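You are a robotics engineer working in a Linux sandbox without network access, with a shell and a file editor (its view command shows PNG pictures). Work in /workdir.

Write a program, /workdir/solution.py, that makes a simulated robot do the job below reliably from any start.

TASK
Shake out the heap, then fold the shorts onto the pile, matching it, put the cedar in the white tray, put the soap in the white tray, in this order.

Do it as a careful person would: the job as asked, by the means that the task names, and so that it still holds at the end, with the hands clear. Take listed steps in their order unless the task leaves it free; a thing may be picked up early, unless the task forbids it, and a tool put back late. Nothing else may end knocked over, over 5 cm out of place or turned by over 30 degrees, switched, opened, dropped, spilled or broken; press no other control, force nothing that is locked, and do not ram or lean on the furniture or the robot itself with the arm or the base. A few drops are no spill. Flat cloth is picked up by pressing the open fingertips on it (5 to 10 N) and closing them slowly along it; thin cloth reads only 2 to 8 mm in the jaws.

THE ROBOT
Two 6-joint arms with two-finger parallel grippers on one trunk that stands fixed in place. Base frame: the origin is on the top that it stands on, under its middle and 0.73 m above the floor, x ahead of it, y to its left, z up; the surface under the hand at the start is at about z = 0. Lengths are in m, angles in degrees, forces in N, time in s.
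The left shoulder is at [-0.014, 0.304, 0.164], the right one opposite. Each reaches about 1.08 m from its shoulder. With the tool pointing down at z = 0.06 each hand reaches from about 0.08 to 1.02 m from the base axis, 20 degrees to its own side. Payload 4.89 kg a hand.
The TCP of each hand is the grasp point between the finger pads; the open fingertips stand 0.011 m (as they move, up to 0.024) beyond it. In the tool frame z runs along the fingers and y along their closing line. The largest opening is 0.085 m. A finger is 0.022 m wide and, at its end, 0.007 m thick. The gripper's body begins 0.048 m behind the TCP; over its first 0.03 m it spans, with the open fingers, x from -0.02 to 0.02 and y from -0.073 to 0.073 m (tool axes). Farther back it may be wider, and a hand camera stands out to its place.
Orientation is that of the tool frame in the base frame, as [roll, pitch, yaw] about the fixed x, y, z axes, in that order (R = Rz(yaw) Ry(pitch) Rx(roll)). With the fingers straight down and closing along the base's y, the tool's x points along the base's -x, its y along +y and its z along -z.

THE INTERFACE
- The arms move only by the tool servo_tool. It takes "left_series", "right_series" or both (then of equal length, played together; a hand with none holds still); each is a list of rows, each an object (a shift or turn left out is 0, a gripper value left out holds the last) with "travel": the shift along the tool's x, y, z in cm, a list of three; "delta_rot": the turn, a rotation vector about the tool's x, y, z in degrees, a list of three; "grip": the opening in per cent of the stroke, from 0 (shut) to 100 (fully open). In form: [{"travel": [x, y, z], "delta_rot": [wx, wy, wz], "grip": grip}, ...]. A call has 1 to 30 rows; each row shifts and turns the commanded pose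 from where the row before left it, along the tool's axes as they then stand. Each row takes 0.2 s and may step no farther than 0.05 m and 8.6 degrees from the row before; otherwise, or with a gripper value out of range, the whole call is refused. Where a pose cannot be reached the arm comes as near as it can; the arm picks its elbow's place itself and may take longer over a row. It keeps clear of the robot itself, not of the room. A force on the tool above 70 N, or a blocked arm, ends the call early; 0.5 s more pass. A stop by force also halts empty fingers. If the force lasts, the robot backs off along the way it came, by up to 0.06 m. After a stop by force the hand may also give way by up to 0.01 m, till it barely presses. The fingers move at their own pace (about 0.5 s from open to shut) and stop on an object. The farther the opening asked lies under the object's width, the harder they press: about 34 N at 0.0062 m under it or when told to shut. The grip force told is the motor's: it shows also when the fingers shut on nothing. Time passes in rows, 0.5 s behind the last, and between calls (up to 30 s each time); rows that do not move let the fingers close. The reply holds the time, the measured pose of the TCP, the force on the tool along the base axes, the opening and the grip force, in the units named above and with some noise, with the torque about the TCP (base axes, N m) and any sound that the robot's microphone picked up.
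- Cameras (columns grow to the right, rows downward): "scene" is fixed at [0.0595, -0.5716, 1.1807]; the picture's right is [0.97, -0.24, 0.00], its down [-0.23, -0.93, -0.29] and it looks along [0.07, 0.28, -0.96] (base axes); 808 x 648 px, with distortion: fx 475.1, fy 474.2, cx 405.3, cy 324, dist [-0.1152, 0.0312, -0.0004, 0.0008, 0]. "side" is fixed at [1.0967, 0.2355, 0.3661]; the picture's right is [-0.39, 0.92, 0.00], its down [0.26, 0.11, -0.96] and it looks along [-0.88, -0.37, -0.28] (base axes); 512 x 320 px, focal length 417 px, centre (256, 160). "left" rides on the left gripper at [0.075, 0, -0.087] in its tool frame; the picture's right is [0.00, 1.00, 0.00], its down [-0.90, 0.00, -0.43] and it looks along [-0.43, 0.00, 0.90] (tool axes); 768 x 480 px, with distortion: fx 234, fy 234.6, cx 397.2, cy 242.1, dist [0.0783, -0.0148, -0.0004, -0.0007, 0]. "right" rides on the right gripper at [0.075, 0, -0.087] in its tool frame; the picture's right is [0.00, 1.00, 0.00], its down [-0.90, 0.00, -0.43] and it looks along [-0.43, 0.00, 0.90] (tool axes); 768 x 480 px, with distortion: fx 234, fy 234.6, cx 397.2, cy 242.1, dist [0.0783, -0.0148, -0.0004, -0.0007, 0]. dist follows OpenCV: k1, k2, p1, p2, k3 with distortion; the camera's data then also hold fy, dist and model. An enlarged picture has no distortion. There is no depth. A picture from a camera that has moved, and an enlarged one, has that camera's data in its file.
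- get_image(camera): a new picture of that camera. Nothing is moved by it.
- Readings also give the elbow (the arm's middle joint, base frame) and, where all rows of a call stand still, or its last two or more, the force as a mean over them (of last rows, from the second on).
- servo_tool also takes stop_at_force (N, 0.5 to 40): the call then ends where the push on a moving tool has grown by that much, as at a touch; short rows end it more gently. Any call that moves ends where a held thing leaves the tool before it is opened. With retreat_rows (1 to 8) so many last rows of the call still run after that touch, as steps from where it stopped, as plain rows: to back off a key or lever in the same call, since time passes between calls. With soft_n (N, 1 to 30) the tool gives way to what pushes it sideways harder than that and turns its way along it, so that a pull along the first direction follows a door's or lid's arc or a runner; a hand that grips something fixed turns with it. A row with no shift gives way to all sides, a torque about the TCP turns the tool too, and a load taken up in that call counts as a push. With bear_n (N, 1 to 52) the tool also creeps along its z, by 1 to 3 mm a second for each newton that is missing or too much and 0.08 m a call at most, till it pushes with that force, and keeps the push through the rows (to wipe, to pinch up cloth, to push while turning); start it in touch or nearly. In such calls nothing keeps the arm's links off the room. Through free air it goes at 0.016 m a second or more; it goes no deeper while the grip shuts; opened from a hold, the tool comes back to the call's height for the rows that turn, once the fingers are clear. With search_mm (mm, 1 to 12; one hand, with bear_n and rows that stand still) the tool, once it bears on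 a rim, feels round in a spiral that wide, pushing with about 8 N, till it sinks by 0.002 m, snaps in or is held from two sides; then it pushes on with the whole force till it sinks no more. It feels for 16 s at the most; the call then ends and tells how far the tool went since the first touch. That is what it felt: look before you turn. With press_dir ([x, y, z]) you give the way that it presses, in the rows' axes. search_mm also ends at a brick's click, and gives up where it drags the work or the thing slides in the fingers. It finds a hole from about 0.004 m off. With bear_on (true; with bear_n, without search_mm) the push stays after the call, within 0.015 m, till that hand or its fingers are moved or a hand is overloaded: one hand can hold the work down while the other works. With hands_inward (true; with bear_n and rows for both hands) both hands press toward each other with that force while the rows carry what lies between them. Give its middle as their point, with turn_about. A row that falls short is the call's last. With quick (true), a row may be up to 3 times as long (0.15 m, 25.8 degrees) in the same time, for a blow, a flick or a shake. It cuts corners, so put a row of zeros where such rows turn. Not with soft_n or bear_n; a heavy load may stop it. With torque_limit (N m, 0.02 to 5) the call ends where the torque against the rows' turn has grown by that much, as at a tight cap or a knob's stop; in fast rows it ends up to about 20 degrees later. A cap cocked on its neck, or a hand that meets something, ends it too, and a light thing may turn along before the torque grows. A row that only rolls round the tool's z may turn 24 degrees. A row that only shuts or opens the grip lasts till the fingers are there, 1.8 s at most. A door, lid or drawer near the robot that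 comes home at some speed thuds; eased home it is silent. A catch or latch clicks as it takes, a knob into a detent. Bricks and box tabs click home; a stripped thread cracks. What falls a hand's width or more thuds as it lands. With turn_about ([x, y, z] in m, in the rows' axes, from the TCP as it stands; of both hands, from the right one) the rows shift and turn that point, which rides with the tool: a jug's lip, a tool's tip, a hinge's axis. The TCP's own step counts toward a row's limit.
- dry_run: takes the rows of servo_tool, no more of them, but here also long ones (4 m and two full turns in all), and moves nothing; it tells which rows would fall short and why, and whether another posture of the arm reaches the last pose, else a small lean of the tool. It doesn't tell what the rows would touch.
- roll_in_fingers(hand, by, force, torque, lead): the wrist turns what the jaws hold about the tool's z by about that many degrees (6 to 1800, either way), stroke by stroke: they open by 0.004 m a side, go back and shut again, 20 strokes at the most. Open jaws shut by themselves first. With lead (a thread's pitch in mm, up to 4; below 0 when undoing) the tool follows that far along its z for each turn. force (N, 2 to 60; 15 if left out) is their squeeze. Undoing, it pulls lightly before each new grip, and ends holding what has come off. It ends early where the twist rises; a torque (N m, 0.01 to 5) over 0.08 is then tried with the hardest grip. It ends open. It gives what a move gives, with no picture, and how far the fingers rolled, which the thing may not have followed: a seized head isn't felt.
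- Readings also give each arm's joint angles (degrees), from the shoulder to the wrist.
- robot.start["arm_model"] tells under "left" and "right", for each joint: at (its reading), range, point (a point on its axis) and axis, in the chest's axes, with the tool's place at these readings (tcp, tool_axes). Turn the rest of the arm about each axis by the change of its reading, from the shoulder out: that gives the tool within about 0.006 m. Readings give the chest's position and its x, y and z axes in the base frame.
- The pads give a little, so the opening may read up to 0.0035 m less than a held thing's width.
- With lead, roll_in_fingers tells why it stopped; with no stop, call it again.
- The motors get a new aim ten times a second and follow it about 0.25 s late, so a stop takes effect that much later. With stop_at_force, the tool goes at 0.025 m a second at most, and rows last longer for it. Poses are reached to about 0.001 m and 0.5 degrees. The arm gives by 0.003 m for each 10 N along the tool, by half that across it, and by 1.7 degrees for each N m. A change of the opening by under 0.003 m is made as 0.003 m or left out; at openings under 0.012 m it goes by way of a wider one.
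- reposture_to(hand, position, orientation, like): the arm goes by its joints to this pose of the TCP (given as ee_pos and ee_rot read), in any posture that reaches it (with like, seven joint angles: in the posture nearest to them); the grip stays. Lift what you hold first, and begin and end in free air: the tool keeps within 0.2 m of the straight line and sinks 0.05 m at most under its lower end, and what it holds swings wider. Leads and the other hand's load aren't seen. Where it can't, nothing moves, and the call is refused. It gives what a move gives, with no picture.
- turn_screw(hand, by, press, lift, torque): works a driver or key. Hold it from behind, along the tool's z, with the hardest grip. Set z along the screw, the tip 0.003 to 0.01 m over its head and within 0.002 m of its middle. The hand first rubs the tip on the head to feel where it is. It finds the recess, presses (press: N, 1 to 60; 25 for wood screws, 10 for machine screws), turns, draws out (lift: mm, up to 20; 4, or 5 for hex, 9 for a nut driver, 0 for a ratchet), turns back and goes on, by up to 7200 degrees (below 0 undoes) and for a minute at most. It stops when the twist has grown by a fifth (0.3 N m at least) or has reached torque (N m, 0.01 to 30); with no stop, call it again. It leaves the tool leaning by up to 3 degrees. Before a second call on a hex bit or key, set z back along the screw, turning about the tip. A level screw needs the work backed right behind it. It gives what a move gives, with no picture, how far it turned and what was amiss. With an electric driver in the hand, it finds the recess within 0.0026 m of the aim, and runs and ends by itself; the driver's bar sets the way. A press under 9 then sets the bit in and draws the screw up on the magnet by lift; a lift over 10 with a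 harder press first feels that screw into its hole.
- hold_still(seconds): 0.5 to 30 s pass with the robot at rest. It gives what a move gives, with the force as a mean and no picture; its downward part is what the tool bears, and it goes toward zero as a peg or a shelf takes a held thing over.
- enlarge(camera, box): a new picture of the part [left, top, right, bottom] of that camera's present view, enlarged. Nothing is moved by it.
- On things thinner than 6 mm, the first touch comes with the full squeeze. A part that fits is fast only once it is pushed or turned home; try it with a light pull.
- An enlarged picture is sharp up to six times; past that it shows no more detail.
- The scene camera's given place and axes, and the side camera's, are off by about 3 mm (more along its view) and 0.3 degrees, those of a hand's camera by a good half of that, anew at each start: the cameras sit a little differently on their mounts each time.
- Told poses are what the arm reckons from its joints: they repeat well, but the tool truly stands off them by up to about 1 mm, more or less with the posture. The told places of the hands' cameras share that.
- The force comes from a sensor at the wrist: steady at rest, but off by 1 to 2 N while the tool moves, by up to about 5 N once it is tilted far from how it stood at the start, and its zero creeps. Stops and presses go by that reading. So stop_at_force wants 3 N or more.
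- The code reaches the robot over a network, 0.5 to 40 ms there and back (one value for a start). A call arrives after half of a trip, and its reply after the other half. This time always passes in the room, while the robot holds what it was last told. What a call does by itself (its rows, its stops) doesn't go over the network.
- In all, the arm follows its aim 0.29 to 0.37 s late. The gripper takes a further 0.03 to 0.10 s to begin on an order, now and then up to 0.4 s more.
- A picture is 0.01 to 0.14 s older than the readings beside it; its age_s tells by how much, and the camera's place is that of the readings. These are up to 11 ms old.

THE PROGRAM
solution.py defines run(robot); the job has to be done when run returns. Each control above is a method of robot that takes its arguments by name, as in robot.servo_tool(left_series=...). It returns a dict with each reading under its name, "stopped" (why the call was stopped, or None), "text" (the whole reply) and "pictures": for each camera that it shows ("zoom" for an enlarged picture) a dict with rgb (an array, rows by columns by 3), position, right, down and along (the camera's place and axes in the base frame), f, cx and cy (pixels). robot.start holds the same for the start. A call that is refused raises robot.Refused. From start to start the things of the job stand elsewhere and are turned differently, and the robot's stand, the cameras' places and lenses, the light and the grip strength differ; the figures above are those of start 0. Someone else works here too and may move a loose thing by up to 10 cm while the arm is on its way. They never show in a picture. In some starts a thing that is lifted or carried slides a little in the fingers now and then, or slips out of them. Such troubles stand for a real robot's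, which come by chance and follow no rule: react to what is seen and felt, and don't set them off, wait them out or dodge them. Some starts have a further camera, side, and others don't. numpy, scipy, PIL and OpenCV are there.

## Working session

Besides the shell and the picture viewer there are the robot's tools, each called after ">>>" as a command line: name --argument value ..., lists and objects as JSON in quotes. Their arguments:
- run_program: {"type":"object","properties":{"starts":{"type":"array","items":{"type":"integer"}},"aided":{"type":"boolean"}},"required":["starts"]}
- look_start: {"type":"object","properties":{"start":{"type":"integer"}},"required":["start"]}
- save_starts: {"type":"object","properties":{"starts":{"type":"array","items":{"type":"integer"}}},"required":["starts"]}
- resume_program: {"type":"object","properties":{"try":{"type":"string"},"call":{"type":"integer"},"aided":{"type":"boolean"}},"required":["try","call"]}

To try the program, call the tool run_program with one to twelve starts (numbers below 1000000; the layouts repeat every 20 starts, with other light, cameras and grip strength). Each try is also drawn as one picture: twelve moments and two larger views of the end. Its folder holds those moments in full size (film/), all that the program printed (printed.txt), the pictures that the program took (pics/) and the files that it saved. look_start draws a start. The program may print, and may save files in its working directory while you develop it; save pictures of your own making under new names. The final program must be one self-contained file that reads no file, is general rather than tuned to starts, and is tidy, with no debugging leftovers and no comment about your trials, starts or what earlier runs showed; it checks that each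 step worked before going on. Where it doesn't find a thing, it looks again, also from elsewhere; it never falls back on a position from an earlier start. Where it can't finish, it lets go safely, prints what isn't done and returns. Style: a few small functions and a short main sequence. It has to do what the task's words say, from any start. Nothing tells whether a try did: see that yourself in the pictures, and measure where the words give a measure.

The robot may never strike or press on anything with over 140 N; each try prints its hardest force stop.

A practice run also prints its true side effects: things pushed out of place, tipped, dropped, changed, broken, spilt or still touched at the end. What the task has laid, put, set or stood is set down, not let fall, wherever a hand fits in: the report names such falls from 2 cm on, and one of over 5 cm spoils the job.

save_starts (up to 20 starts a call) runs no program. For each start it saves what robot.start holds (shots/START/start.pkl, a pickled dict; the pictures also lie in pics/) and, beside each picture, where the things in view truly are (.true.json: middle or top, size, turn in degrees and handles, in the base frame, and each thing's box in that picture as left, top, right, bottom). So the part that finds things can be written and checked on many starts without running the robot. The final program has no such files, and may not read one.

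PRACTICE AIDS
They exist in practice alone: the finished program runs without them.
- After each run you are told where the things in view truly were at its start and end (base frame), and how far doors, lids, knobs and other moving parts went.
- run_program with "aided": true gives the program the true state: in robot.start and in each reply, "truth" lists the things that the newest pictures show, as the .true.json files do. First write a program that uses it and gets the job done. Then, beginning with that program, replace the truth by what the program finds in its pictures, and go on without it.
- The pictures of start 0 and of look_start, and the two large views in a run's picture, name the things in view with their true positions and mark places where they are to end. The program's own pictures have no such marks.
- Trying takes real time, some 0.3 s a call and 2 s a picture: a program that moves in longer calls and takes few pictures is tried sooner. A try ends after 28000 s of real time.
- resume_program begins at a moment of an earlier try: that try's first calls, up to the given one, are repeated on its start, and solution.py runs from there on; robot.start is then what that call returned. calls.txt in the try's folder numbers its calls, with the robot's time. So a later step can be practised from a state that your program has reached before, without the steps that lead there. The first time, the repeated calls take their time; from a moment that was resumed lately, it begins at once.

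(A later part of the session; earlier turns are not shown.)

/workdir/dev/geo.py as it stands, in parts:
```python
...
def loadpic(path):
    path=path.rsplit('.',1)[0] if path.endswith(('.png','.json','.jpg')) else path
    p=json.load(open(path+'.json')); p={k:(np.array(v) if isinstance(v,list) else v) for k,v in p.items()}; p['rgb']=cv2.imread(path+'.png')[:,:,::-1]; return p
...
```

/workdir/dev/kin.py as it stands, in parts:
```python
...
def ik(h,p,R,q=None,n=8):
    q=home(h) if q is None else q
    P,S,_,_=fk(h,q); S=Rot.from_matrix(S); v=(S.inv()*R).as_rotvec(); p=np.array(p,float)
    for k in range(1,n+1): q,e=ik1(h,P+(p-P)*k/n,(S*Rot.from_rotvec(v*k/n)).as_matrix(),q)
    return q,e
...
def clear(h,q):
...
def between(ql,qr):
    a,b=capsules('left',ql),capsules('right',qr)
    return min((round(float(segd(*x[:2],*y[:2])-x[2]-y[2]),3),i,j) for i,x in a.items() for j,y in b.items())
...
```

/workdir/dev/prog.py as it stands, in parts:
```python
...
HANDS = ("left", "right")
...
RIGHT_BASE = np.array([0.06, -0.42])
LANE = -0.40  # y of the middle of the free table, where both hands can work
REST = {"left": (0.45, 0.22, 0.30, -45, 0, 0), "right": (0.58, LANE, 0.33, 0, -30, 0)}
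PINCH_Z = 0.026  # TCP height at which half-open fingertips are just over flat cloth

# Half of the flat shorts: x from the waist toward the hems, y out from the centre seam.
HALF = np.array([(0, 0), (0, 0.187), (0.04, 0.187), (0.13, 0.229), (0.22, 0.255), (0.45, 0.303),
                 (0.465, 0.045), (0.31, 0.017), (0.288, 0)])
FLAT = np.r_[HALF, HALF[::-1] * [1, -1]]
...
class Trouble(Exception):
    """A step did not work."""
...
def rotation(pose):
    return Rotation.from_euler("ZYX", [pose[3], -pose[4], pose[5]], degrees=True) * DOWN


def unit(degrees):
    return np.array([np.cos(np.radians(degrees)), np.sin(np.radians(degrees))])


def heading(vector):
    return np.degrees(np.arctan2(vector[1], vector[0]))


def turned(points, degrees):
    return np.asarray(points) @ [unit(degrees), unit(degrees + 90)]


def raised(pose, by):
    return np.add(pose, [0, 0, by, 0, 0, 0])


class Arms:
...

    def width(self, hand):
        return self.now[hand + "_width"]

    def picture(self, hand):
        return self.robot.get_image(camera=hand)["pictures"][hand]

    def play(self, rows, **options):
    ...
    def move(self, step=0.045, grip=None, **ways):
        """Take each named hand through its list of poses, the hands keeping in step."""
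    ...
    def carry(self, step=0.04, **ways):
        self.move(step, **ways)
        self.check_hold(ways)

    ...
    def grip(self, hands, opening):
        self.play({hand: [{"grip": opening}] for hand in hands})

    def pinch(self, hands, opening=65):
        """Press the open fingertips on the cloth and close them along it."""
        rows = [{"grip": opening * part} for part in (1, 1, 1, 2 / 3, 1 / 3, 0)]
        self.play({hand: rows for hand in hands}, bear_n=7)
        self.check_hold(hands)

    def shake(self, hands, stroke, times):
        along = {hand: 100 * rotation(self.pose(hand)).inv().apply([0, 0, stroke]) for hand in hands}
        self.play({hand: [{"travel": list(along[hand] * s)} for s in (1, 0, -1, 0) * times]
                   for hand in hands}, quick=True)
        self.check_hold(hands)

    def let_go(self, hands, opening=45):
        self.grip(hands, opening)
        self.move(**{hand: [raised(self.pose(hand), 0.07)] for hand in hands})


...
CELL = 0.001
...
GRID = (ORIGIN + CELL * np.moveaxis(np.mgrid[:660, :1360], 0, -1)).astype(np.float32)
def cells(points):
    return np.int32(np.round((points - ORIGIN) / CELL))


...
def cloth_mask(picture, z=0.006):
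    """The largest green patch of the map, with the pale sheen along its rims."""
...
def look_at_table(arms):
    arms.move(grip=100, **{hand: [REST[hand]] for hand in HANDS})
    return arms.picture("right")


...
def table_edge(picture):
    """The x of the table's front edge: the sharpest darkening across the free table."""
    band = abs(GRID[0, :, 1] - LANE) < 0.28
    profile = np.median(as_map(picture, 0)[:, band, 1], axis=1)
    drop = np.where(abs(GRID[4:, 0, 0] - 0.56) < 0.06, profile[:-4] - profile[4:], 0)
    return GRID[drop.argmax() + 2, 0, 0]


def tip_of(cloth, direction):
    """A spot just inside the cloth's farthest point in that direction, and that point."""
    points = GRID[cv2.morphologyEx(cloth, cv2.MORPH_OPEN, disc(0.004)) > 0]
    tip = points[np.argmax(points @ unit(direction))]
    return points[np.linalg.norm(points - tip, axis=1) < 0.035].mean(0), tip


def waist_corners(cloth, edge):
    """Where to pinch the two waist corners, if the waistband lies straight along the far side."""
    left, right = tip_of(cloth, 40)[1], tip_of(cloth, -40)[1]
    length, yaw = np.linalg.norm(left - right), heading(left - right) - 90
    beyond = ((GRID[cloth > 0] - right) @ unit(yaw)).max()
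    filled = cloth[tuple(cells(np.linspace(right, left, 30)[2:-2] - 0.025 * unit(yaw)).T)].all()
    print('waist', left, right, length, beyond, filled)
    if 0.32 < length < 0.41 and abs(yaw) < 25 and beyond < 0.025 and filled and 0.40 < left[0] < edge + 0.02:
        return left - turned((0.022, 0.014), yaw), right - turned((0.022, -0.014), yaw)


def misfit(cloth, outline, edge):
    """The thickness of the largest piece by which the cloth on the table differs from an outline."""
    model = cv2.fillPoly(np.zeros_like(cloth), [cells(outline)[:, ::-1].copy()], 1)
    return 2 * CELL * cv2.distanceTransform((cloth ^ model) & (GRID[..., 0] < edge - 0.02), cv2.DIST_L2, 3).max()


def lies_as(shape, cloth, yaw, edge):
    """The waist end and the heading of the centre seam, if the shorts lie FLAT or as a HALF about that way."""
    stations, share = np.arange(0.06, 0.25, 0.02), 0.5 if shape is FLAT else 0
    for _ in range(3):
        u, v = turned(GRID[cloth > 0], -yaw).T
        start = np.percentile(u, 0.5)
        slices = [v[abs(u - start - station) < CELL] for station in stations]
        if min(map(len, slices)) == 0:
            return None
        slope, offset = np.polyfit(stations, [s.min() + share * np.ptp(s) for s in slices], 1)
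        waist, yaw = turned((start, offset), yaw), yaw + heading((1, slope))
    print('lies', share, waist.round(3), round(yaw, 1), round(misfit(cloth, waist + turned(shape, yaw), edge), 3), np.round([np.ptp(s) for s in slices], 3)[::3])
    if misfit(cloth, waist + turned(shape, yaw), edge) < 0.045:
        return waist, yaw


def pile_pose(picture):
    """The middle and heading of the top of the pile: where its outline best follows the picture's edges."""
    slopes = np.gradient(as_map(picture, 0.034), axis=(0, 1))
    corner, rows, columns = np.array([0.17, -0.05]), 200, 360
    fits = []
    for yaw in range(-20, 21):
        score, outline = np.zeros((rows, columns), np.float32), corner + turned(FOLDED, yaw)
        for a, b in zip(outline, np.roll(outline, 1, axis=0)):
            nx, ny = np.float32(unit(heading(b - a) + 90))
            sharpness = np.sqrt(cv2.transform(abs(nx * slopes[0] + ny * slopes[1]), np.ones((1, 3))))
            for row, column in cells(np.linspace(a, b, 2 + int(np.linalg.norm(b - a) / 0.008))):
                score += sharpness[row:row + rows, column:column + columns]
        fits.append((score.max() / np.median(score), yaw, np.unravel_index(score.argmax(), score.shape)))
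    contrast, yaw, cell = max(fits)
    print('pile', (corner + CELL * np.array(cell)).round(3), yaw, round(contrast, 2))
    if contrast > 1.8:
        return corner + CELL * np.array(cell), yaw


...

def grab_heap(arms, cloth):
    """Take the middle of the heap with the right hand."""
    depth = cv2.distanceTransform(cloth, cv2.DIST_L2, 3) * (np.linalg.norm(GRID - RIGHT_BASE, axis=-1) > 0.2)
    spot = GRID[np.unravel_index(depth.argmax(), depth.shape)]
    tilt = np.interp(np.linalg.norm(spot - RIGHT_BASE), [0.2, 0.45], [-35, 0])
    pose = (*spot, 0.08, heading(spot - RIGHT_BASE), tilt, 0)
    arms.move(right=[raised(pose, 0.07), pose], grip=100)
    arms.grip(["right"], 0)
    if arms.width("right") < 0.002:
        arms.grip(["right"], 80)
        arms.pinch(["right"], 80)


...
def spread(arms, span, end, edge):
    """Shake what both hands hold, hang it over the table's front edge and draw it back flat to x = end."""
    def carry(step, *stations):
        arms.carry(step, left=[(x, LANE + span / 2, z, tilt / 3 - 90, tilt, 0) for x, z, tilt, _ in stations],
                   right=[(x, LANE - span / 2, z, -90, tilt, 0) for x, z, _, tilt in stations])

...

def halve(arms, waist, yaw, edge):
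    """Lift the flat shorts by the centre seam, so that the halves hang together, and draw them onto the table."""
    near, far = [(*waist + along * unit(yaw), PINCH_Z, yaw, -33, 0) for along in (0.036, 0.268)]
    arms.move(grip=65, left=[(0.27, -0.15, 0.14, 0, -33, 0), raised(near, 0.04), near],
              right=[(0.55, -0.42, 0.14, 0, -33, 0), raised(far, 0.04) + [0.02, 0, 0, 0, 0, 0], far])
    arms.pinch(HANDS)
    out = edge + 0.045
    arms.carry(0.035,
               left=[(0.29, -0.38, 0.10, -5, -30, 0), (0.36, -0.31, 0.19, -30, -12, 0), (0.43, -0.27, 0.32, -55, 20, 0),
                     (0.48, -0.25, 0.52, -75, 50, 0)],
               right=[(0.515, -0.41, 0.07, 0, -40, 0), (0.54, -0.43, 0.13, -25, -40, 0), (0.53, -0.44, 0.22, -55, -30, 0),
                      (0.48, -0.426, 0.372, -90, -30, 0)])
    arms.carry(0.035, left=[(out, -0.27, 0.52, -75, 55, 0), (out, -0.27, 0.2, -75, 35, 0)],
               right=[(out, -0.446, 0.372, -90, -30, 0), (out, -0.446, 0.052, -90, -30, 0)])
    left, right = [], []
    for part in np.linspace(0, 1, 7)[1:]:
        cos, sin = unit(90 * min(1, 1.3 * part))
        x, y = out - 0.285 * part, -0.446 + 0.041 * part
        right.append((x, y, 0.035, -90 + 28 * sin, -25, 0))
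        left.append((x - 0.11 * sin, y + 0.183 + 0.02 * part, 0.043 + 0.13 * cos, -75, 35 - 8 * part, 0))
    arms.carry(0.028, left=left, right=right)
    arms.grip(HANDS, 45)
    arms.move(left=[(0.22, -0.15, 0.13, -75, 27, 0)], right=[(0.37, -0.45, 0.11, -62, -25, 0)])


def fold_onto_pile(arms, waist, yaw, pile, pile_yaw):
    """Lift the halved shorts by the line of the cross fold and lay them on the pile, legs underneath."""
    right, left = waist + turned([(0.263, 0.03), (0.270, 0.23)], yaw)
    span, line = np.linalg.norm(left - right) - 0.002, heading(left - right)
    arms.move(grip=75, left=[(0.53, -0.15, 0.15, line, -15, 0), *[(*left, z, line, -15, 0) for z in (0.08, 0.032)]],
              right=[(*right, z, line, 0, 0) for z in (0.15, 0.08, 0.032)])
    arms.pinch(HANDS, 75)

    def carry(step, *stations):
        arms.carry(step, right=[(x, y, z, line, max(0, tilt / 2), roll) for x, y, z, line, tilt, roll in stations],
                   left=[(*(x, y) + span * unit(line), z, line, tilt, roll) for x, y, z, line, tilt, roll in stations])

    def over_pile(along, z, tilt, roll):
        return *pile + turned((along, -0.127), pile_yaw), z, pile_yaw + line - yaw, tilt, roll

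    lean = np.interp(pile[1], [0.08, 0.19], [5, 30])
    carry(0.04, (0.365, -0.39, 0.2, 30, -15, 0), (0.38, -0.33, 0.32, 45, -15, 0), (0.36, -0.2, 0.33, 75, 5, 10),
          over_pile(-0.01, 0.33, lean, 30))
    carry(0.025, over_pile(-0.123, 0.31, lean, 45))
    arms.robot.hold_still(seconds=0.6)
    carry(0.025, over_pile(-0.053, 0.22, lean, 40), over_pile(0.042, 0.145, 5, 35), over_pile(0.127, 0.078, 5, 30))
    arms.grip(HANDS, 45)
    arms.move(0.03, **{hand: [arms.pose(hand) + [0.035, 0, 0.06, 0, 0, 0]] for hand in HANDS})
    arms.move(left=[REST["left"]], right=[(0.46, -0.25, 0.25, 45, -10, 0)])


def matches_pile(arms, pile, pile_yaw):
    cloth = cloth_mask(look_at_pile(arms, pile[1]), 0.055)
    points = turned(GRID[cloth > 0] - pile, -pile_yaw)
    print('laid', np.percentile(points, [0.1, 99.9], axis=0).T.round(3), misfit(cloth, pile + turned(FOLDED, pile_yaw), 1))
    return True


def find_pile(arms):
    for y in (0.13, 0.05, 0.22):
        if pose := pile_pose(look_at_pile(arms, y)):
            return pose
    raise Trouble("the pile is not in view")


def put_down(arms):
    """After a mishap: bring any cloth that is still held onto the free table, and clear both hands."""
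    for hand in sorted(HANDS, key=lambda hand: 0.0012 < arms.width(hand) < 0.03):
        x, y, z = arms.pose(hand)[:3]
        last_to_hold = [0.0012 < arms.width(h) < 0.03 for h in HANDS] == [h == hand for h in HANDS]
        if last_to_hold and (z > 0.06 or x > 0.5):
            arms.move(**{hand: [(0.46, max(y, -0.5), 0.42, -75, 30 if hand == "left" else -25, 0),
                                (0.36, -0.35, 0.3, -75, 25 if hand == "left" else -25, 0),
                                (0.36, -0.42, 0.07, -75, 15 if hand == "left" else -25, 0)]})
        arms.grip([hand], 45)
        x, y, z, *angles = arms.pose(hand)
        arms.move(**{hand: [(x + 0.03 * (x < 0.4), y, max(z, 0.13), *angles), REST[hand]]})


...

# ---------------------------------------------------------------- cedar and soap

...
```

View /workdir/dev/a.jpg

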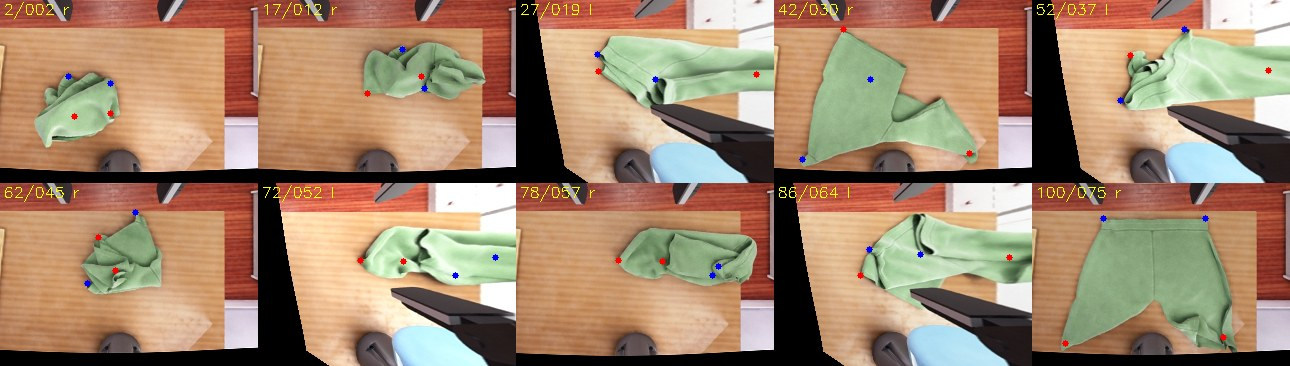

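```bash
cd /workdir/runs; for d in 020_start0 020_start2 020_start3 022_start5 022_start8 022_start9; do echo $d $(grep -A3 "move<look_at_table" $d/log.txt | grep -o "open [0-9.]*" | cut -c6- | tr '\n' ' '); done; python3 - <<'E'
import json
for x in json.load(open('/workdir/runs/022_start8/truth_152.json'))+json.load(open('/workdir/runs/022_start8/truth_163.json')): print({k:v for k,v in x.items() if k!='box'})
E
cat /workdir/dev/kin.py | head -90
```

```text
020_start0
020_start2
020_start3
022_start5 0.18 0.23 0.37 0.56 0.58 0.54 0.4 0.56 0.42 0.23 0.41 0.24 0.3 0.56 0.35 0.32 0.48 0.32 0.35 0.74 0.79 0.43
022_start8 0.18 0.22 0.4 0.53 0.55 0.39 0.62 0.29 0.53 0.75 0.8 0.4
022_start9 0.18 0.23 0.58 0.21 0.3 0.79 0.83 0.4
{'name': 'green shorts', 'centre': [0.401, -0.394, -0.002], 'corners': [[0.592, -0.105, -0.037], [0.186, -0.217, 0.013], [0.185, -0.569, 0.007], [0.596, -0.688, -0.034]], 'top_z': 0.03, 'own_corners': [[0.581, -0.679, -0.044], [0.571, -0.108, -0.047], [0.189, -0.223, 0.021], [0.196, -0.565, 0.023]], 'lies_open': 0.8, 'neck': [0.185, -0.397, 0.014]}
{'name': 'cedar', 'centre': [0.467, -0.05, 0.02], 'size': [0.03, 0.036, 0.024], 'yaw': 93.0, 'tilt': 0, 'foot_top_z': [0.008, 0.032]}
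{'name': 'cedar dish', 'top': [0.479, 0.164, 0.012], 'size': [0.114, 0.062], 'yaw': 87.0}
{'name': 'soap', 'centre': [0.471, 0.03, 0.018], 'size': [0.034, 0.044, 0.02], 'yaw': 78.0, 'tilt': 0, 'foot_top_z': [0.008, 0.028]}
{'name': 'white tray', 'centre': [0.479, 0.164, 0.017], 'size': [0.12, 0.068, 0.018], 'yaw': 87.0, 'tilt': 0, 'foot_top_z': [0.008, 0.026]}
{'name': 'linen board', 'centre': [0.317, 0.078, 0.004], 'size': [0.34, 0.4, 0.008], 'yaw': 87.0, 'tilt': 0, 'foot_top_z': [0.0, 0.008]}
{'name': 'folded orange shorts', 'centre': [0.265, 0.085, 0.032], 'size': [0.317, 0.278, 0.016], 'yaw': 88.0, 'tilt': 0, 'foot_top_z': [0.024, 0.04]}
{'name': 'folded orange shorts', 'centre': [0.285, 0.084, 0.016], 'size': [0.317, 0.278, 0.016], 'yaw': 85.0, 'tilt': 0, 'foot_top_z': [0.005, 0.026]}
{'name': 'green shorts', 'centre': [0.409, -0.335, 0.008], 'corners': [[0.413, -0.175, 0.001], [0.195, -0.212, 0.027], [0.443, -0.561, 0.015], [0.612, -0.428, -0.065]], 'top_z': 0.049, 'own_corners': [[0.561, -0.445, -0.082], [0.598, -0.416, -0.088], [0.352, -0.224, 0.012], [0.356, -0.253, 0.014]], 'lies_open': 0.4, 'neck': [0.214, -0.202, 0.006]}
{'name': 'cedar', 'centre': [0.467, -0.05, 0.02], 'size': [0.03, 0.036, 0.024], 'yaw': 93.0, 'tilt': 0, 'foot_top_z': [0.008, 0.032]}
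{'name': 'cedar dish', 'top': [0.479, 0.164, 0.012], 'size': [0.114, 0.062], 'yaw': 87.0}
{'name': 'soap', 'centre': [0.471, 0.03, 0.018], 'size': [0.034, 0.044, 0.02], 'yaw': 78.0, 'tilt': 0, 'foot_top_z': [0.008, 0.028]}
{'name': 'folded orange shorts', 'centre': [0.265, 0.085, 0.032], 'size': [0.317, 0.278, 0.016], 'yaw': 88.0, 'tilt': 0, 'foot_top_z': [0.024, 0.04]}
{'name': 'folded orange shorts', 'centre': [0.285, 0.084, 0.016], 'size': [0.317, 0.278, 0.016], 'yaw': 85.0, 'tilt': 0, 'foot_top_z': [0.005, 0.026]}
{'name': 'linen board', 'centre': [0.317, 0.078, 0.004], 'size': [0.34, 0.4, 0.008], 'yaw': 87.0, 'tilt': 0, 'foot_top_z': [0.0, 0.008]}
{'name': 'white tray', 'centre': [0.479, 0.164, 0.017], 'size': [0.12, 0.068, 0.018], 'yaw': 87.0, 'tilt': 0, 'foot_top_z': [0.008, 0.026]}
import numpy as np, pickle
from scipy.spatial.transform import Rotation as Rot
from base import orient
M=pickle.load(open('/workdir/shots/0/start.pkl','rb'))['arm_model']
CH=np.array([0,0,0.164])
IDX=[0,1,3,4,5,6]
def rodr(a,t):
    K=np.array([[0,-a[2],a[1]],[a[2],0,-a[0]],[-a[1],a[0],0]]); return np.eye(3)+np.sin(t)*K+(1-np.cos(t))*K@K
def fk(h,q):
    m=M[h]; R=np.eye(3); t=np.zeros(3); pts=[]; axs=[]
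    for i,qi in zip(IDX,q):
        p=np.array(m['point'][i]); a=np.array(m['axis'][i]); a=a/np.linalg.norm(a)
        pts.append(R@p+t+CH); axs.append(R@a)
        S=rodr(a,np.radians(qi-m['at'][i])); t=R@(p-S@p)+t; R=R@S
    return R@np.array(m['tcp'])+t+CH, R@np.array(m['tool_axes']).T, np.array(pts), np.array(axs)
def home(h): return np.array(M[h]['at'])[IDX]
def ik1(h,p,R,q):
    q=np.array(q,float); lo,hi=np.array(M[h]['range'])[IDX].T
    for it in range(60):
        P,S,pts,axs=fk(h,q)
        e=np.r_[p-P,0.3*Rot.from_matrix(R@S.T).as_rotvec()]
        if np.linalg.norm(e)<2e-4: break
        J=np.vstack([np.cross(axs,P-pts).T,0.3*axs.T])
        dq=np.degrees(J.T@np.linalg.solve(J@J.T+1e-4*np.eye(6),e)); dq*=min(1,10/np.abs(dq).max())
        q=np.clip(q+dq,lo,hi)
    return q,np.linalg.norm(e)
def ik(h,p,R,q=None,n=8):
    q=home(h) if q is None else q
    P,S,_,_=fk(h,q); S=Rot.from_matrix(S); v=(S.inv()*R).as_rotvec(); p=np.array(p,float)
    for k in range(1,n+1): q,e=ik1(h,P+(p-P)*k/n,(S*Rot.from_rotvec(v*k/n)).as_matrix(),q)
    return q,e
def capsules(h,q):
    P,S,pts,axs=fk(h,q); b,sh,el,w1,w2,w3=pts
    lat=sh-b; lat/=np.linalg.norm(lat)
    elu=el+lat*0.131
    cam=P+S@np.array([0.075,0,-0.095])
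    c={'base':(b*[1,1,0],b,0.07),'sh':(b,sh+lat*0.03,0.062),'upper':(sh,elu,0.05),'elbow':(el-lat*0.01,elu+lat*0.02,0.06),'fore':(el,w1,0.04),
       'w1':(w1-lat*0.02,w1+lat*0.1,0.042),'w2':(w1+lat*0.127-(w2-w1-lat*0.127)*0.25,w2,0.042) ,}
    wc=P-S[:,2]*0.242
    c['w2']=(w2-(wc-w2)*0.25,wc,0.042)
    c['w3']=(wc-S[:,2]*0.025,P-S[:,2]*0.1,0.04)
    c['fing']=(P-S[:,2]*0.06-S[:,1]*0.045,P-S[:,2]*0.06+S[:,1]*0.045,0.022)
    c['cam']=(cam,cam-S[:,2]*0.01,0.022)
    return c
def segd(a,b,c,d):
    t=np.linspace(0,1,15)[:,None]; A=a+(b-a)*t; B=c+(d-c)*t
    return np.linalg.norm(A[:,None]-B[None],axis=-1).min()
def clear(h,q):
    c=capsules(h,q); out={}
    out['wall']=min(min(a[0],b[0])-r for a,b,r in c.values())+0.235
    out['table']=min(min(a[2],b[2])-r for k,(a,b,r) in c.items() if k not in('base','fing'))
    out['self']=min(segd(*c[i][:2],*c[j][:2])-c[i][2]-c[j][2] for i in('base','sh','upper') for j in('w1','w2','w3','fing','cam'))
    out['fore']=min(segd(*c['fore'][:2],*c[j][:2])-c['fore'][2]-c[j][2] for j in('w3','fing','cam'))
    out['mast']=min(segd(np.array([-0.02,0.01,0]),np.array([-0.05,0.01,1]),a,b)-r-0.02 for a,b,r in c.values())
    out['board']=min([min(x[2] for x in (a,b) if True)-r-0.045 for k,(a,b,r) in c.items() if k not in('base','fing','sh') and any(0.08<x[0]<0.58 and -0.15<x[1]<0.42 for x in (a,b))]+[1])
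    return {k:round(float(v),3) for k,v in out.items()}
def between(ql,qr):
    a,b=capsules('left',ql),capsules('right',qr)
    return min((round(float(segd(*x[:2],*y[:2])-x[2]-y[2]),3),i,j) for i,x in a.items() for j,y in b.items())
def show(h,p,R,q=None):
    q,e=ik(h,p,R,q); print(h,p,np.round(q).astype(int),'ERR %.3f'%e if e>1e-3 else '',clear(h,q)); return q
if __name__=='__main__':
    print(clear('right',[-10.9,-32.3,133.2,100.9,90.8,-10.9]))
    for h in('left','right'):
        print(h)
        for x in np.arange(0.7,0.1,-0.05):
            s=''
            for y in np.arange(0.4,-0.81,-0.05):
                q,e=ik(h,[x,y,0.012],orient(0),n=4); c=clear(h,q)
                s+=' -' if e>1e-3 else ' '+('.' if min(c.values())>0.015 else min(c,key=c.get)[0])
            print('%.2f'%x,s)
        print('     '+''.join('%2d'%abs(round(y*10)) if i%2==0 else '  ' for i,y in enumerate(np.arange(0.4,-0.81,-0.05))))
```

```bash
cd /workdir/dev; grep -n "spread(" prog_old.py; cat > t12.py <<'E'
import kin, numpy as np, prog
from prog import rotation, heading, RIGHT_BASE
def Q(h,p,q=None): return kin.ik(h,p[:3],rotation(p),q,n=5)
qr,e=Q('right',(0.40,-0.85,0.22,-90,-35,0)); print(qr.round(),e)
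for yaw,tilt in((-90,10),(-120,25),(-135,30)):
    print('left',yaw,tilt)
    for x in(0.54,0.45,0.36,0.33,0.30,0.27):
        s=''
        for y in(-0.22,-0.26,-0.3,-0.34,-0.38):
            w=1
            for z in(0.1,0.02):
                q,e=Q('left',(x,y,z,yaw,tilt,0)); w=min(w,kin.between(q,qr)[0],min(kin.clear('left',q).values()),-9 if e>1e-3 else 1)
            s+='%7.3f'%w
        print(x,s)
qrest,_=Q('right',prog.REST['right']); ql,_=Q('left',prog.REST['left'])
for mode in(0,1):
    print('right',mode)
    for x in np.arange(0.55,0.08,-0.05):
        s=''
        for y in np.arange(-0.1,-0.76,-0.05):
            r=np.linalg.norm([x,y]-RIGHT_BASE)
            o=(-90,-15) if mode==0 else (heading([x,y]-RIGHT_BASE),np.interp(r,[0.2,0.45],[-35,0]))
            w=1
            for z in(0.1,0.02):
                q,e=Q('right',(x,y,z,*o,0),qrest); w=min(w,min(kin.clear('right',q).values()),-9 if e>1e-3 else 1)
            s+='   .' if w>0.025 else '   X' if w<-1 else '%4d'%(1000*w)
        print('%.2f'%x,s)
    print('    ',''.join('%4d'%round(100*y) for y in np.arange(-0.1,-0.76,-0.05)))
E
python3 t12.py
```

```text
247:def spread(arms, span, end, edge):
272:            spread(arms, np.linalg.norm(corners[0] - corners[1]) - 0.003, 0.195, edge)
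285:            spread(arms, 0.56, 0.115, edge)
[-71.  25.  76.  68.  79.  16.] 9.624942959506252e-05
left -90 10
0.54   0.034  0.069  0.069  0.069  0.069
0.45   0.034  0.069  0.069  0.069  0.069
0.36   0.034  0.066  0.038  0.019  0.013
0.33   0.034  0.049  0.016 -0.009 -0.017
0.3   0.034  0.037 -0.000 -0.033 -0.047
0.27   0.034  0.031 -0.008 -0.048 -0.075
left -120 25
0.54   0.052  0.052  0.052  0.052  0.052
0.45   0.007  0.052  0.052  0.052  0.052
0.36   0.007  0.052  0.052  0.051  0.035
0.33   0.007  0.052  0.052  0.026  0.006
0.3   0.007  0.052  0.038  0.005 -0.021
0.27   0.007  0.052  0.023 -0.011 -0.044
left -135 30
0.54   0.043  0.043  0.043  0.043  0.043
0.45  -0.002  0.043  0.043  0.043  0.043
0.36  -0.002  0.043  0.043  0.043  0.043
0.33  -0.002  0.043  0.043  0.043  0.024
0.3  -0.002  0.043  0.043  0.022 -0.003
0.27  -0.002  0.043  0.029  0.001 -0.027
right 0
0.55    .   .   .   .   .   .   .   .   .   .   .   .   .   .
0.50    .   .   .   .   .   .   .   .   .   .   .   .   .   .
0.45    .   .   .   .   .   .   .   .   .   .   .   .   .   .
0.40    .   .   .   .   .   .   .   .   .   .   .   .   .   .
0.35    .   .   .   .   .   .   .   .   .   .   .   .   .   .
0.30    .   .   .  22   1  12   .   .   .   .   .   .   .   .
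0.25    .  22 -20 -60   X   X -21 -14  13   .   .   .   .   .
0.20    . -33   X   X   X -83 -75   X -37   8   .   .   .   .
0.15    0   X   X   X   X   X   X   X   X -19   .   .   .   .
0.10  -10   X   X   X   X   X   X   X   X -27   .   .   .   .
      -10 -15 -20 -25 -30 -35 -40 -45 -50 -55 -60 -65 -70 -75
right 1
0.55    .   .   .   .   .   .   .   .   .   .   .   .   .   .
0.50    .   .   .   .   .   .   .   .   .   .   .   .   .   .
0.45    .   .   .   .   .   .   .   .   .   .   .   .   .   .
0.40    .   .   .   .   .   .   .   .   .   .   .   .   .   .
0.35    .   .   .   .   .   .   .   .   .   .   .   .   .   .
0.30    .   .   .   .   .   .   .   .   .   .   .   .   .   .
0.25    .   .   .   .   .   .   .   .   .   .   .   .   .   .
0.20    .   .  24  20   .   .   .   .   .   .   .   .   .   .
0.15    .   .  22  17  20  -1 -11  -8  16   .   .   .   .   .
0.10    .   .  20  17 -20 -86   X   X -13   .   .   .   .   .
      -10 -15 -20 -25 -30 -35 -40 -45 -50 -55 -60 -65 -70 -75
```

```bash
cd /workdir/dev; cp prog.py prog_022.py; python3 - <<'E'
s=open('prog.py').read()
def rep(a,b):
    global s
    assert s.count(a)==1,(s.count(a),a); s=s.replace(a,b)
def between(a,b,new):
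    global s
    i=s.index(a); j=s.index(b,i); s=s[:i]+new+s[j:]

rep('''    def width(self, hand):
        return self.now[hand + "_width"]
''','''    def width(self, hand):
        return self.now[hand + "_width"]

    def holds_cloth(self, hand):
        return 0.0012 < self.width(hand) < 0.03
''')
rep("corner, rows, columns = np.array([0.17, -0.05]), 200, 360","corner, rows, columns = np.array([0.19, -0.03]), 160, 310")

between('def waist_corners','def misfit','''def waist_corners(cloth, edge):
    """Where to pinch the two waist corners, if the waistband lies straight along the far side."""
    left, right = tip_of(cloth, 40)[1], tip_of(cloth, -40)[1]
    length, yaw = np.linalg.norm(left - right), heading(left - right) - 90
    beyond = ((GRID[cloth > 0] - right) @ unit(yaw)).max()
    filled = cloth[tuple(cells(np.linspace(right, left, 30)[2:-2] - 0.025 * unit(yaw)).T)].all()
    print('waist', left, right, round(length, 3), round(beyond, 3), filled)
    if 0.32 < length < 0.41 and abs(yaw) < 25 and beyond < 0.025 and filled and 0.40 < left[0] < edge + 0.02:
        return left - turned((0.022, 0.014), yaw), right - turned((0.022, -0.014), yaw)


def hem_corners(cloth, edge):
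    """Where to pinch the two outer hem corners, if the shorts were drawn out along their diagonal.

    One leg then points away from the robot on the side of the waist corner that was held.
    """
    far = tip_of(cloth, 0)[0]
    if 0.45 < far[0] < edge - 0.01 and abs(far[1] - LANE) > 0.1:
        return (far, tip_of(cloth, -125)[0]) if far[1] > LANE else (tip_of(cloth, 125)[0], far)


''')

between('def lies_as','def pile_pose','''def lies_as(shape, cloth, edge, near, yaw):
    """The waist end and the heading of the centre seam, if the shorts lie FLAT or as a HALF about there."""
    stations, share, expected = np.arange(0.06, 0.25, 0.02), 0.5 if shape is FLAT else 0, yaw
    for _ in range(3):
        u, v = turned(GRID[cloth > 0], -yaw).T
        start = np.percentile(u, 0.5)
        slices = [v[abs(u - start - station) < CELL] for station in stations]
        if min(map(len, slices)) == 0:
            return None
        slope, offset = np.polyfit(stations, [s.min() + share * np.ptp(s) for s in slices], 1)
        waist, yaw = turned((start, offset), yaw), yaw + heading((1, slope))
    if np.linalg.norm(waist - near) < 0.06 and abs(yaw - expected) < 15:
        print('lies', share, waist.round(3), round(yaw, 1), round(misfit(cloth, waist + turned(shape, yaw), edge), 3), np.round([np.ptp(s) for s in slices], 3)[::3])
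        if misfit(cloth, waist + turned(shape, yaw), edge) < (0.045 if shape is FLAT else 0.07):
            return waist, yaw


''')

between('def grab_heap','def spread','''def right_over(spot, z=PINCH_Z):
    """A pose of the right hand over a spot, its wrist leaning away from the arm's own base."""
    tilt = np.interp(np.linalg.norm(spot - RIGHT_BASE), [0.2, 0.45], [-35, 0])
    return (*spot, z, heading(spot - RIGHT_BASE), tilt, 0)


def pinch_at(arms, **poses):
    arms.move(grip=65, **{hand: [raised(pose, 0.07), pose] for hand, pose in poses.items()})
    arms.pinch(list(poses))


def grab_heap(arms, cloth):
    """Take the middle of the heap with the right hand."""
    depth = cv2.distanceTransform(cloth, cv2.DIST_L2, 3) * (np.linalg.norm(GRID - RIGHT_BASE, axis=-1) > 0.2)
    pose = right_over(GRID[np.unravel_index(depth.argmax(), depth.shape)], 0.08)
    arms.move(right=[raised(pose, 0.07), pose], grip=100)
    arms.grip(["right"], 0)
    if arms.width("right") < 0.002:
        arms.grip(["right"], 80)
        arms.pinch(["right"], 80)


def shake_in_right_hand(arms):
    arms.carry(right=[raised(arms.pose("right"), 0.1), (0.45, -0.30, 0.35, -70, -35, 0),
                      (0.42, -0.20, 0.68, -90, -70, 0)])
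    arms.shake(["right"], 0.07, 2)
    arms.carry(right=[(0.42, -0.50, 0.48, -90, -50, 0)])


def lay_trailing(arms):
    """Put the hanging cloth down drawn out along the table, with its lowest tip to the left."""
    arms.move(right=[(0.41, -0.70, 0.07, -90, -25, 0)])
    arms.let_go(["right"])


def catch_tip(arms, edge):
    """Draw the hanging cloth out along the table; if it is at its full length, pinch its tip with the left hand."""
    arms.carry(left=[(0.42, -0.22, 0.22, -80, 15, 0)], right=[(0.42, -0.87, 0.22, -90, -35, 0)])
    spot, tip = tip_of(cloth_mask(arms.picture("left")) & (GRID[..., 0] < edge - 0.01), 90)
    length = np.linalg.norm(np.r_[tip, 0] - arms.pose("right")[:3])
    print('tip', spot, tip, round(length, 3))
    if length > 0.54 and np.linalg.norm(spot - RIGHT_BASE) > 0.27:
        pinch_at(arms, left=(*spot, PINCH_Z, -120, 25, 0))
        return min(length, HEM_SPAN)


''')
rep("PINCH_Z = 0.026 ","HEM_SPAN = 0.56  # how far apart the hands hold two opposite corners\nPINCH_Z = 0.026 ")

between('def halve','def fold_onto_pile','''VARIANT = 0


def halve(arms, waist, yaw, edge):
    """Lift the flat shorts by the centre seam, so that the halves hang together, and draw them onto the table."""
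    first = max(0.036, 0.188 - waist[0])
    near, far = [(*waist + along * unit(yaw), PINCH_Z, yaw, -33, 0) for along in (first, 0.272)]
    arms.move(grip=65, left=[(0.27, -0.15, 0.14, 0, -33, 0), raised(near, 0.04), near],
              right=[(0.55, -0.42, 0.14, 0, -33, 0), raised(far, 0.04) + [0.02, 0, 0, 0, 0, 0], far])
    arms.pinch(HANDS)
    out = edge + 0.045
    arms.carry(0.035,
               left=[(0.29, -0.38, 0.10, -5, -30, 0), (0.36, -0.32, 0.19, -30, -12, 0), (0.43, -0.275, 0.32, -55, 20, 0),
                     (0.48, -0.255, 0.505, -75, 50, 0)],
               right=[(0.505, -0.41, 0.07, 0, -40, 0), (0.535, -0.43, 0.13, -25, -40, 0), (0.53, -0.44, 0.22, -55, -30, 0),
                      (0.48, -0.426, 0.372, -90, -30, 0)])
    if VARIANT == 0:
        arms.carry(0.035, left=[(out, -0.27, 0.505, -75, 55, 0), (out, -0.26, 0.17, -75, 35, 0)],
                   right=[(out, -0.446, 0.372, -90, -30, 0), (out, -0.446, 0.052, -90, -30, 0)])
        left, right = [], []
        for part in np.linspace(0, 1, 7)[1:]:
            cos, sin = unit(90 * min(1, 1.3 * part))
            x, y = out - 0.285 * part, -0.446 + 0.041 * part
            right.append((x, y, 0.035, -90 + 28 * sin, -25, 0))
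            left.append((x - 0.105 * sin, y + 0.188 + 0.008 * part, 0.043 + 0.10 * cos, -75, 35 - 8 * part, 0))
        arms.carry(0.028, left=left, right=right)
    else:
        arms.carry(0.035, left=[(out, -0.25, 0.48, -75, 55, 0), (out, -0.21, 0.09, -75, 30, 0)],
                   right=[(out, -0.44, 0.372, -90, -30, 0), (out, -0.43, 0.055, -90, -30, 0)])
        arms.carry(0.028, left=[(edge - 0.04, -0.24, 0.05, -70, 27, 0), (edge - 0.13, -0.285, 0.045, -62, 27, 0),
                                (0.225, -0.215, 0.043, -70, 27, 0)],
                   right=[(edge + 0.04, -0.445, 0.04, -75, -25, 0), (edge, -0.465, 0.035, -62, -25, 0),
                          (0.325, -0.41, 0.035, -62, -25, 0)])
    arms.grip(HANDS, 45)
    arms.move(left=[(0.22, -0.15, 0.13, -75, 27, 0)], right=[(0.37, -0.45, 0.11, -62, -25, 0)])


''')
rep('''    carry(0.04, (0.365, -0.39, 0.2, 30, -15, 0), (0.38, -0.33, 0.32, 45, -15, 0), (0.36, -0.2, 0.33, 75, 5, 10),
          over_pile(-0.01, 0.33, lean, 30))
''','''    carry(0.04, (0.365, -0.39, 0.2, 30, -15, 0), (0.38, -0.33, 0.32, 45, -15, 0))
    arms.shake(HANDS, 0.06, 2)
    carry(0.04, (0.36, -0.2, 0.33, 75, 5, 10), over_pile(-0.01, 0.33, lean, 30))
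''')

between('def put_down','# ---------------------------------------------------------------- cedar','''def clear_hands(arms):
    """Bring any cloth that is still held down on the free table, let go and raise both hands."""
    holder = next((hand for hand in HANDS[::-1] if arms.holds_cloth(hand)), None)
    for hand in sorted(HANDS, key=lambda hand: hand == holder):
        x, y, z, *angles = arms.pose(hand)
        if hand == holder and (z > 0.06 or x > 0.55):
            high, low = (55, 20) if hand == "left" else (-55, -25)
            arms.move(**{hand: [(max(x, 0.42), y, max(z, 0.25), *angles), (0.44, np.clip(y, -0.5, 0), 0.6, -80, high, 0),
                                (0.40, -0.3, 0.55, -80, high, 0), (0.38, -0.42, 0.07, -80, low, 0)]})
            x, y, z, *angles = arms.pose(hand)
        if arms.width(hand) < 0.03 or z < 0.1:
            arms.grip([hand], max(45, min(100, arms.width(hand) / 0.00085)))
            arms.move(**{hand: [(x + 0.03 * (x < 0.4), y, max(z, 0.13), *angles), ASIDE[hand]]})


def advance(arms, stage):
    """Look at how the shorts lie after that stage, take them one stage further and name it."""
    picture = look_at_table(arms)
    cloth, edge = cloth_mask(picture), table_edge(picture)
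    if half := lies_as(HALF, cloth, edge, (0.19, -0.21), -62):
        pile = find_pile(arms)
        fold_onto_pile(arms, *half, *pile)
        return "folded" if matches_pile(arms, *pile) else "heap"
    if flat := lies_as(FLAT, cloth, edge, (0.16, LANE), 0):
        halve(arms, *flat, edge)
        return "spread"
    if stage == "heap" or GRID[cloth > 0, 1].max() > -0.06:
        grab_heap(arms, cloth_mask(picture, 0.06))
        shake_in_right_hand(arms)
        lay_trailing(arms)
        return "trail"
    if stage in ("diagonal", "hems") and (corners := waist_corners(cloth, edge)):
        pinch_at(arms, left=(*corners[0], PINCH_Z, -90, 10, 0), right=(*corners[1], PINCH_Z, -90, -15, 0))
        spread(arms, np.linalg.norm(corners[0] - corners[1]) - 0.003, 0.187, edge)
        return "spread"
    if stage == "diagonal" and (corners := hem_corners(cloth, edge)):
        pinch_at(arms, left=(*corners[0], PINCH_Z, -90, 10, 0), right=right_over(corners[1]))
        spread(arms, HEM_SPAN, 0.115, edge)
        return "hems"
    pinch_at(arms, right=right_over(tip_of(cloth & (GRID[..., 0] < edge - 0.02), 90 if stage == "trail" else 0)[0]))
    shake_in_right_hand(arms)
    if span := catch_tip(arms, edge):
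        spread(arms, span, 0.115, edge)
        return "diagonal"
    lay_trailing(arms)
    return "trail"


ROUNDS = 30


def fold_shorts(arms):
    stage = "heap"
    for _ in range(ROUNDS):
        try:
            clear_hands(arms)
            stage = advance(arms, stage)
            print('->', stage)
        except Trouble as trouble:
            print('TROUBLE', trouble)
            stage = "trail" if stage == "heap" else "heap"
        if stage == "folded":
            return
    raise Trouble("they would not come to lie neatly")


''')
rep('''"right": (0.58, LANE, 0.33, 0, -30, 0)}
''','''"right": (0.58, LANE, 0.33, 0, -30, 0)}
ASIDE = {"left": REST["left"], "right": (0.45, -0.70, 0.30, -60, -25, 0)}
''')
open('prog.py','w').write(s)
E
cat > t13.py <<'E'
from prog import *
import geo,glob,json,io,contextlib,os
def quiet(f,*a):
    with contextlib.redirect_stdout(io.StringIO()) as o: r=f(*a)
    return r,o.getvalue().strip()
for d in('022_start5','022_start8','022_start9'):
    for f in sorted(glob.glob(f'/workdir/runs/{d}/pics/*_right.png'))[1:]:
        p=geo.loadpic(f); c=cloth_mask(p); e=table_edge(p)
        h=quiet(lies_as,HALF,c,e,(0.19,-0.21),-62); fl=quiet(lies_as,FLAT,c,e,(0.16,LANE),0); w=quiet(waist_corners,c,e)[0]; hm=hem_corners(c,e)
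        print(d[-1],f[-13:-10],'edge %.3f'%e,'HALF' if h[0] else '',h[1],'FLAT' if fl[0] else '',fl[1],'WAIST' if w else '',np.round(hm,2).ravel() if hm and not w else '')
for f in sorted(glob.glob('/workdir/runs/021_*/pics/004_left.png'))+['/workdir/runs/022_start5/pics/364_left.png','/workdir/runs/022_start8/pics/201_left.png','/workdir/runs/022_start9/pics/126_left.png']:
    r,o=quiet(pile_pose,geo.loadpic(f)); d=f.split('/pics')[0]
    t=[x for g in sorted(glob.glob(d+'/truth_*.json'))[::-1] for x in json.load(open(g)) if x['name'].startswith('folded') and x['centre'][2]>0.025][0]
    print(d[-11:],o,'err',(r[0]-t['centre'][:2]).round(3),r[1]+90-t['yaw'])
E
time python3 t13.py
```

```text
5 002 edge 0.564      
5 016 edge 0.564      [ 0.32 -0.43  0.52 -0.66]
5 032 edge 0.564      
5 057 edge 0.564      [ 0.51 -0.19  0.11 -0.67]
5 081 edge 0.564      [ 0.51 -0.24  0.1  -0.69]
5 104 edge 0.565      [ 0.52 -0.24  0.1  -0.69]
5 125 edge 0.565      
5 147 edge 0.564      [ 0.1  -0.12  0.52 -0.58]
5 167 edge 0.564      
5 184 edge 0.564      
5 204 edge 0.565      
5 217 edge 0.564     WAIST 
5 230 edge 0.564      
5 250 edge 0.564      [ 0.49 -0.2   0.1  -0.68]
5 263 edge 0.564     WAIST 
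5 276 edge 0.565      [ 0.42 -0.38  0.5  -0.62]
5 295 edge 0.565      
5 308 edge 0.564      [ 0.35 -0.36  0.5  -0.59]
5 321 edge 0.564      
5 340 edge 0.564     WAIST 
5 352 edge 0.586   FLAT lies 0.5 [ 0.179 -0.393] -0.0 0.015 [0.385 0.433 0.471 0.501]  
5 361 edge 0.565 HALF lies 0 [ 0.189 -0.215] -60.0 0.037 [0.191 0.228 0.269 0.279]    
8 002 edge 0.563  lies 0 [ 0.134 -0.226] -67.7 0.176 [0.18  0.207 0.197 0.188]    
8 016 edge 0.563      [ 0.42 -0.42  0.51 -0.53]
8 032 edge 0.563      [ 0.29 -0.44  0.53 -0.6 ]
8 057 edge 0.563      [ 0.51 -0.26  0.1  -0.71]
8 081 edge 0.563      
8 096 edge 0.563     WAIST 
8 118 edge 0.563      
8 136 edge 0.563      
8 156 edge 0.563      [ 0.09 -0.1   0.51 -0.55]
8 177 edge 0.563     WAIST 
8 189 edge 0.583   FLAT lies 0.5 [ 0.17  -0.393] -1.5 0.011 [0.39  0.438 0.483 0.513]  
8 199 edge 0.563 HALF lies 0 [ 0.178 -0.223] -57.8 0.038 [0.19  0.24  0.263 0.278]    
9 002 edge 0.563      
9 017 edge 0.564      [ 0.35 -0.38  0.5  -0.6 ]
9 042 edge 0.564      [ 0.53 -0.25  0.11 -0.69]
9 062 edge 0.564      
9 078 edge 0.564     WAIST 
9 100 edge 0.564     WAIST 
9 113 edge 0.586   FLAT lies 0.5 [ 0.165 -0.394] -0.2 0.011 [0.394 0.445 0.488 0.517]  
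9 124 edge 0.564 HALF lies 0 [ 0.182 -0.212] -59.3 0.045 [0.181 0.238 0.261 0.276]    
021_start11 pile [0.263 0.149] -3 2.78 err [-0.004 -0.002] 0.0
021_start12 pile [0.269 0.159] 8 2.89 err [-0.006  0.   ] 0.0
021_start14 pile [0.271 0.135] -4 3.41 err [ 0.002 -0.003] 0.0
021_start15 pile [0.261 0.165] 7 2.59 err [-0.002  0.   ] 0.0
021_start17 pile [0.272 0.149] -8 3.41 err [0.002 0.002] 0.0
/021_start4 pile [0.269 0.084] 7 3.2 err [ 0.001 -0.001] 0.0
/021_start5 pile [0.271 0.124] 7 2.86 err [0. 0.] 0.0
/021_start6 pile [0.271 0.171] 7 3.12 err [0.004 0.   ] 1.0
/021_start7 pile [0.272 0.111] 9 3.07 err [ 0.001 -0.002] 0.0
/021_start8 pile [0.266 0.085] -3 3.19 err [0.001 0.   ] -1.0
/021_start9 pile [0.272 0.186] -5 3.37 err [ 0.003 -0.001] 0.0
/022_start5 pile [0.27  0.124] 7 2.77 err [-0.001  0.   ] 0.0
/022_start8 pile [0.265 0.085] -2 2.71 err [0. 0.] 0.0
/022_start9 pile [0.27  0.186] -5 3.16 err [ 0.001 -0.001] 0.0
real	0m14.987s
user	0m14.525s
sys	0m0.999s
```

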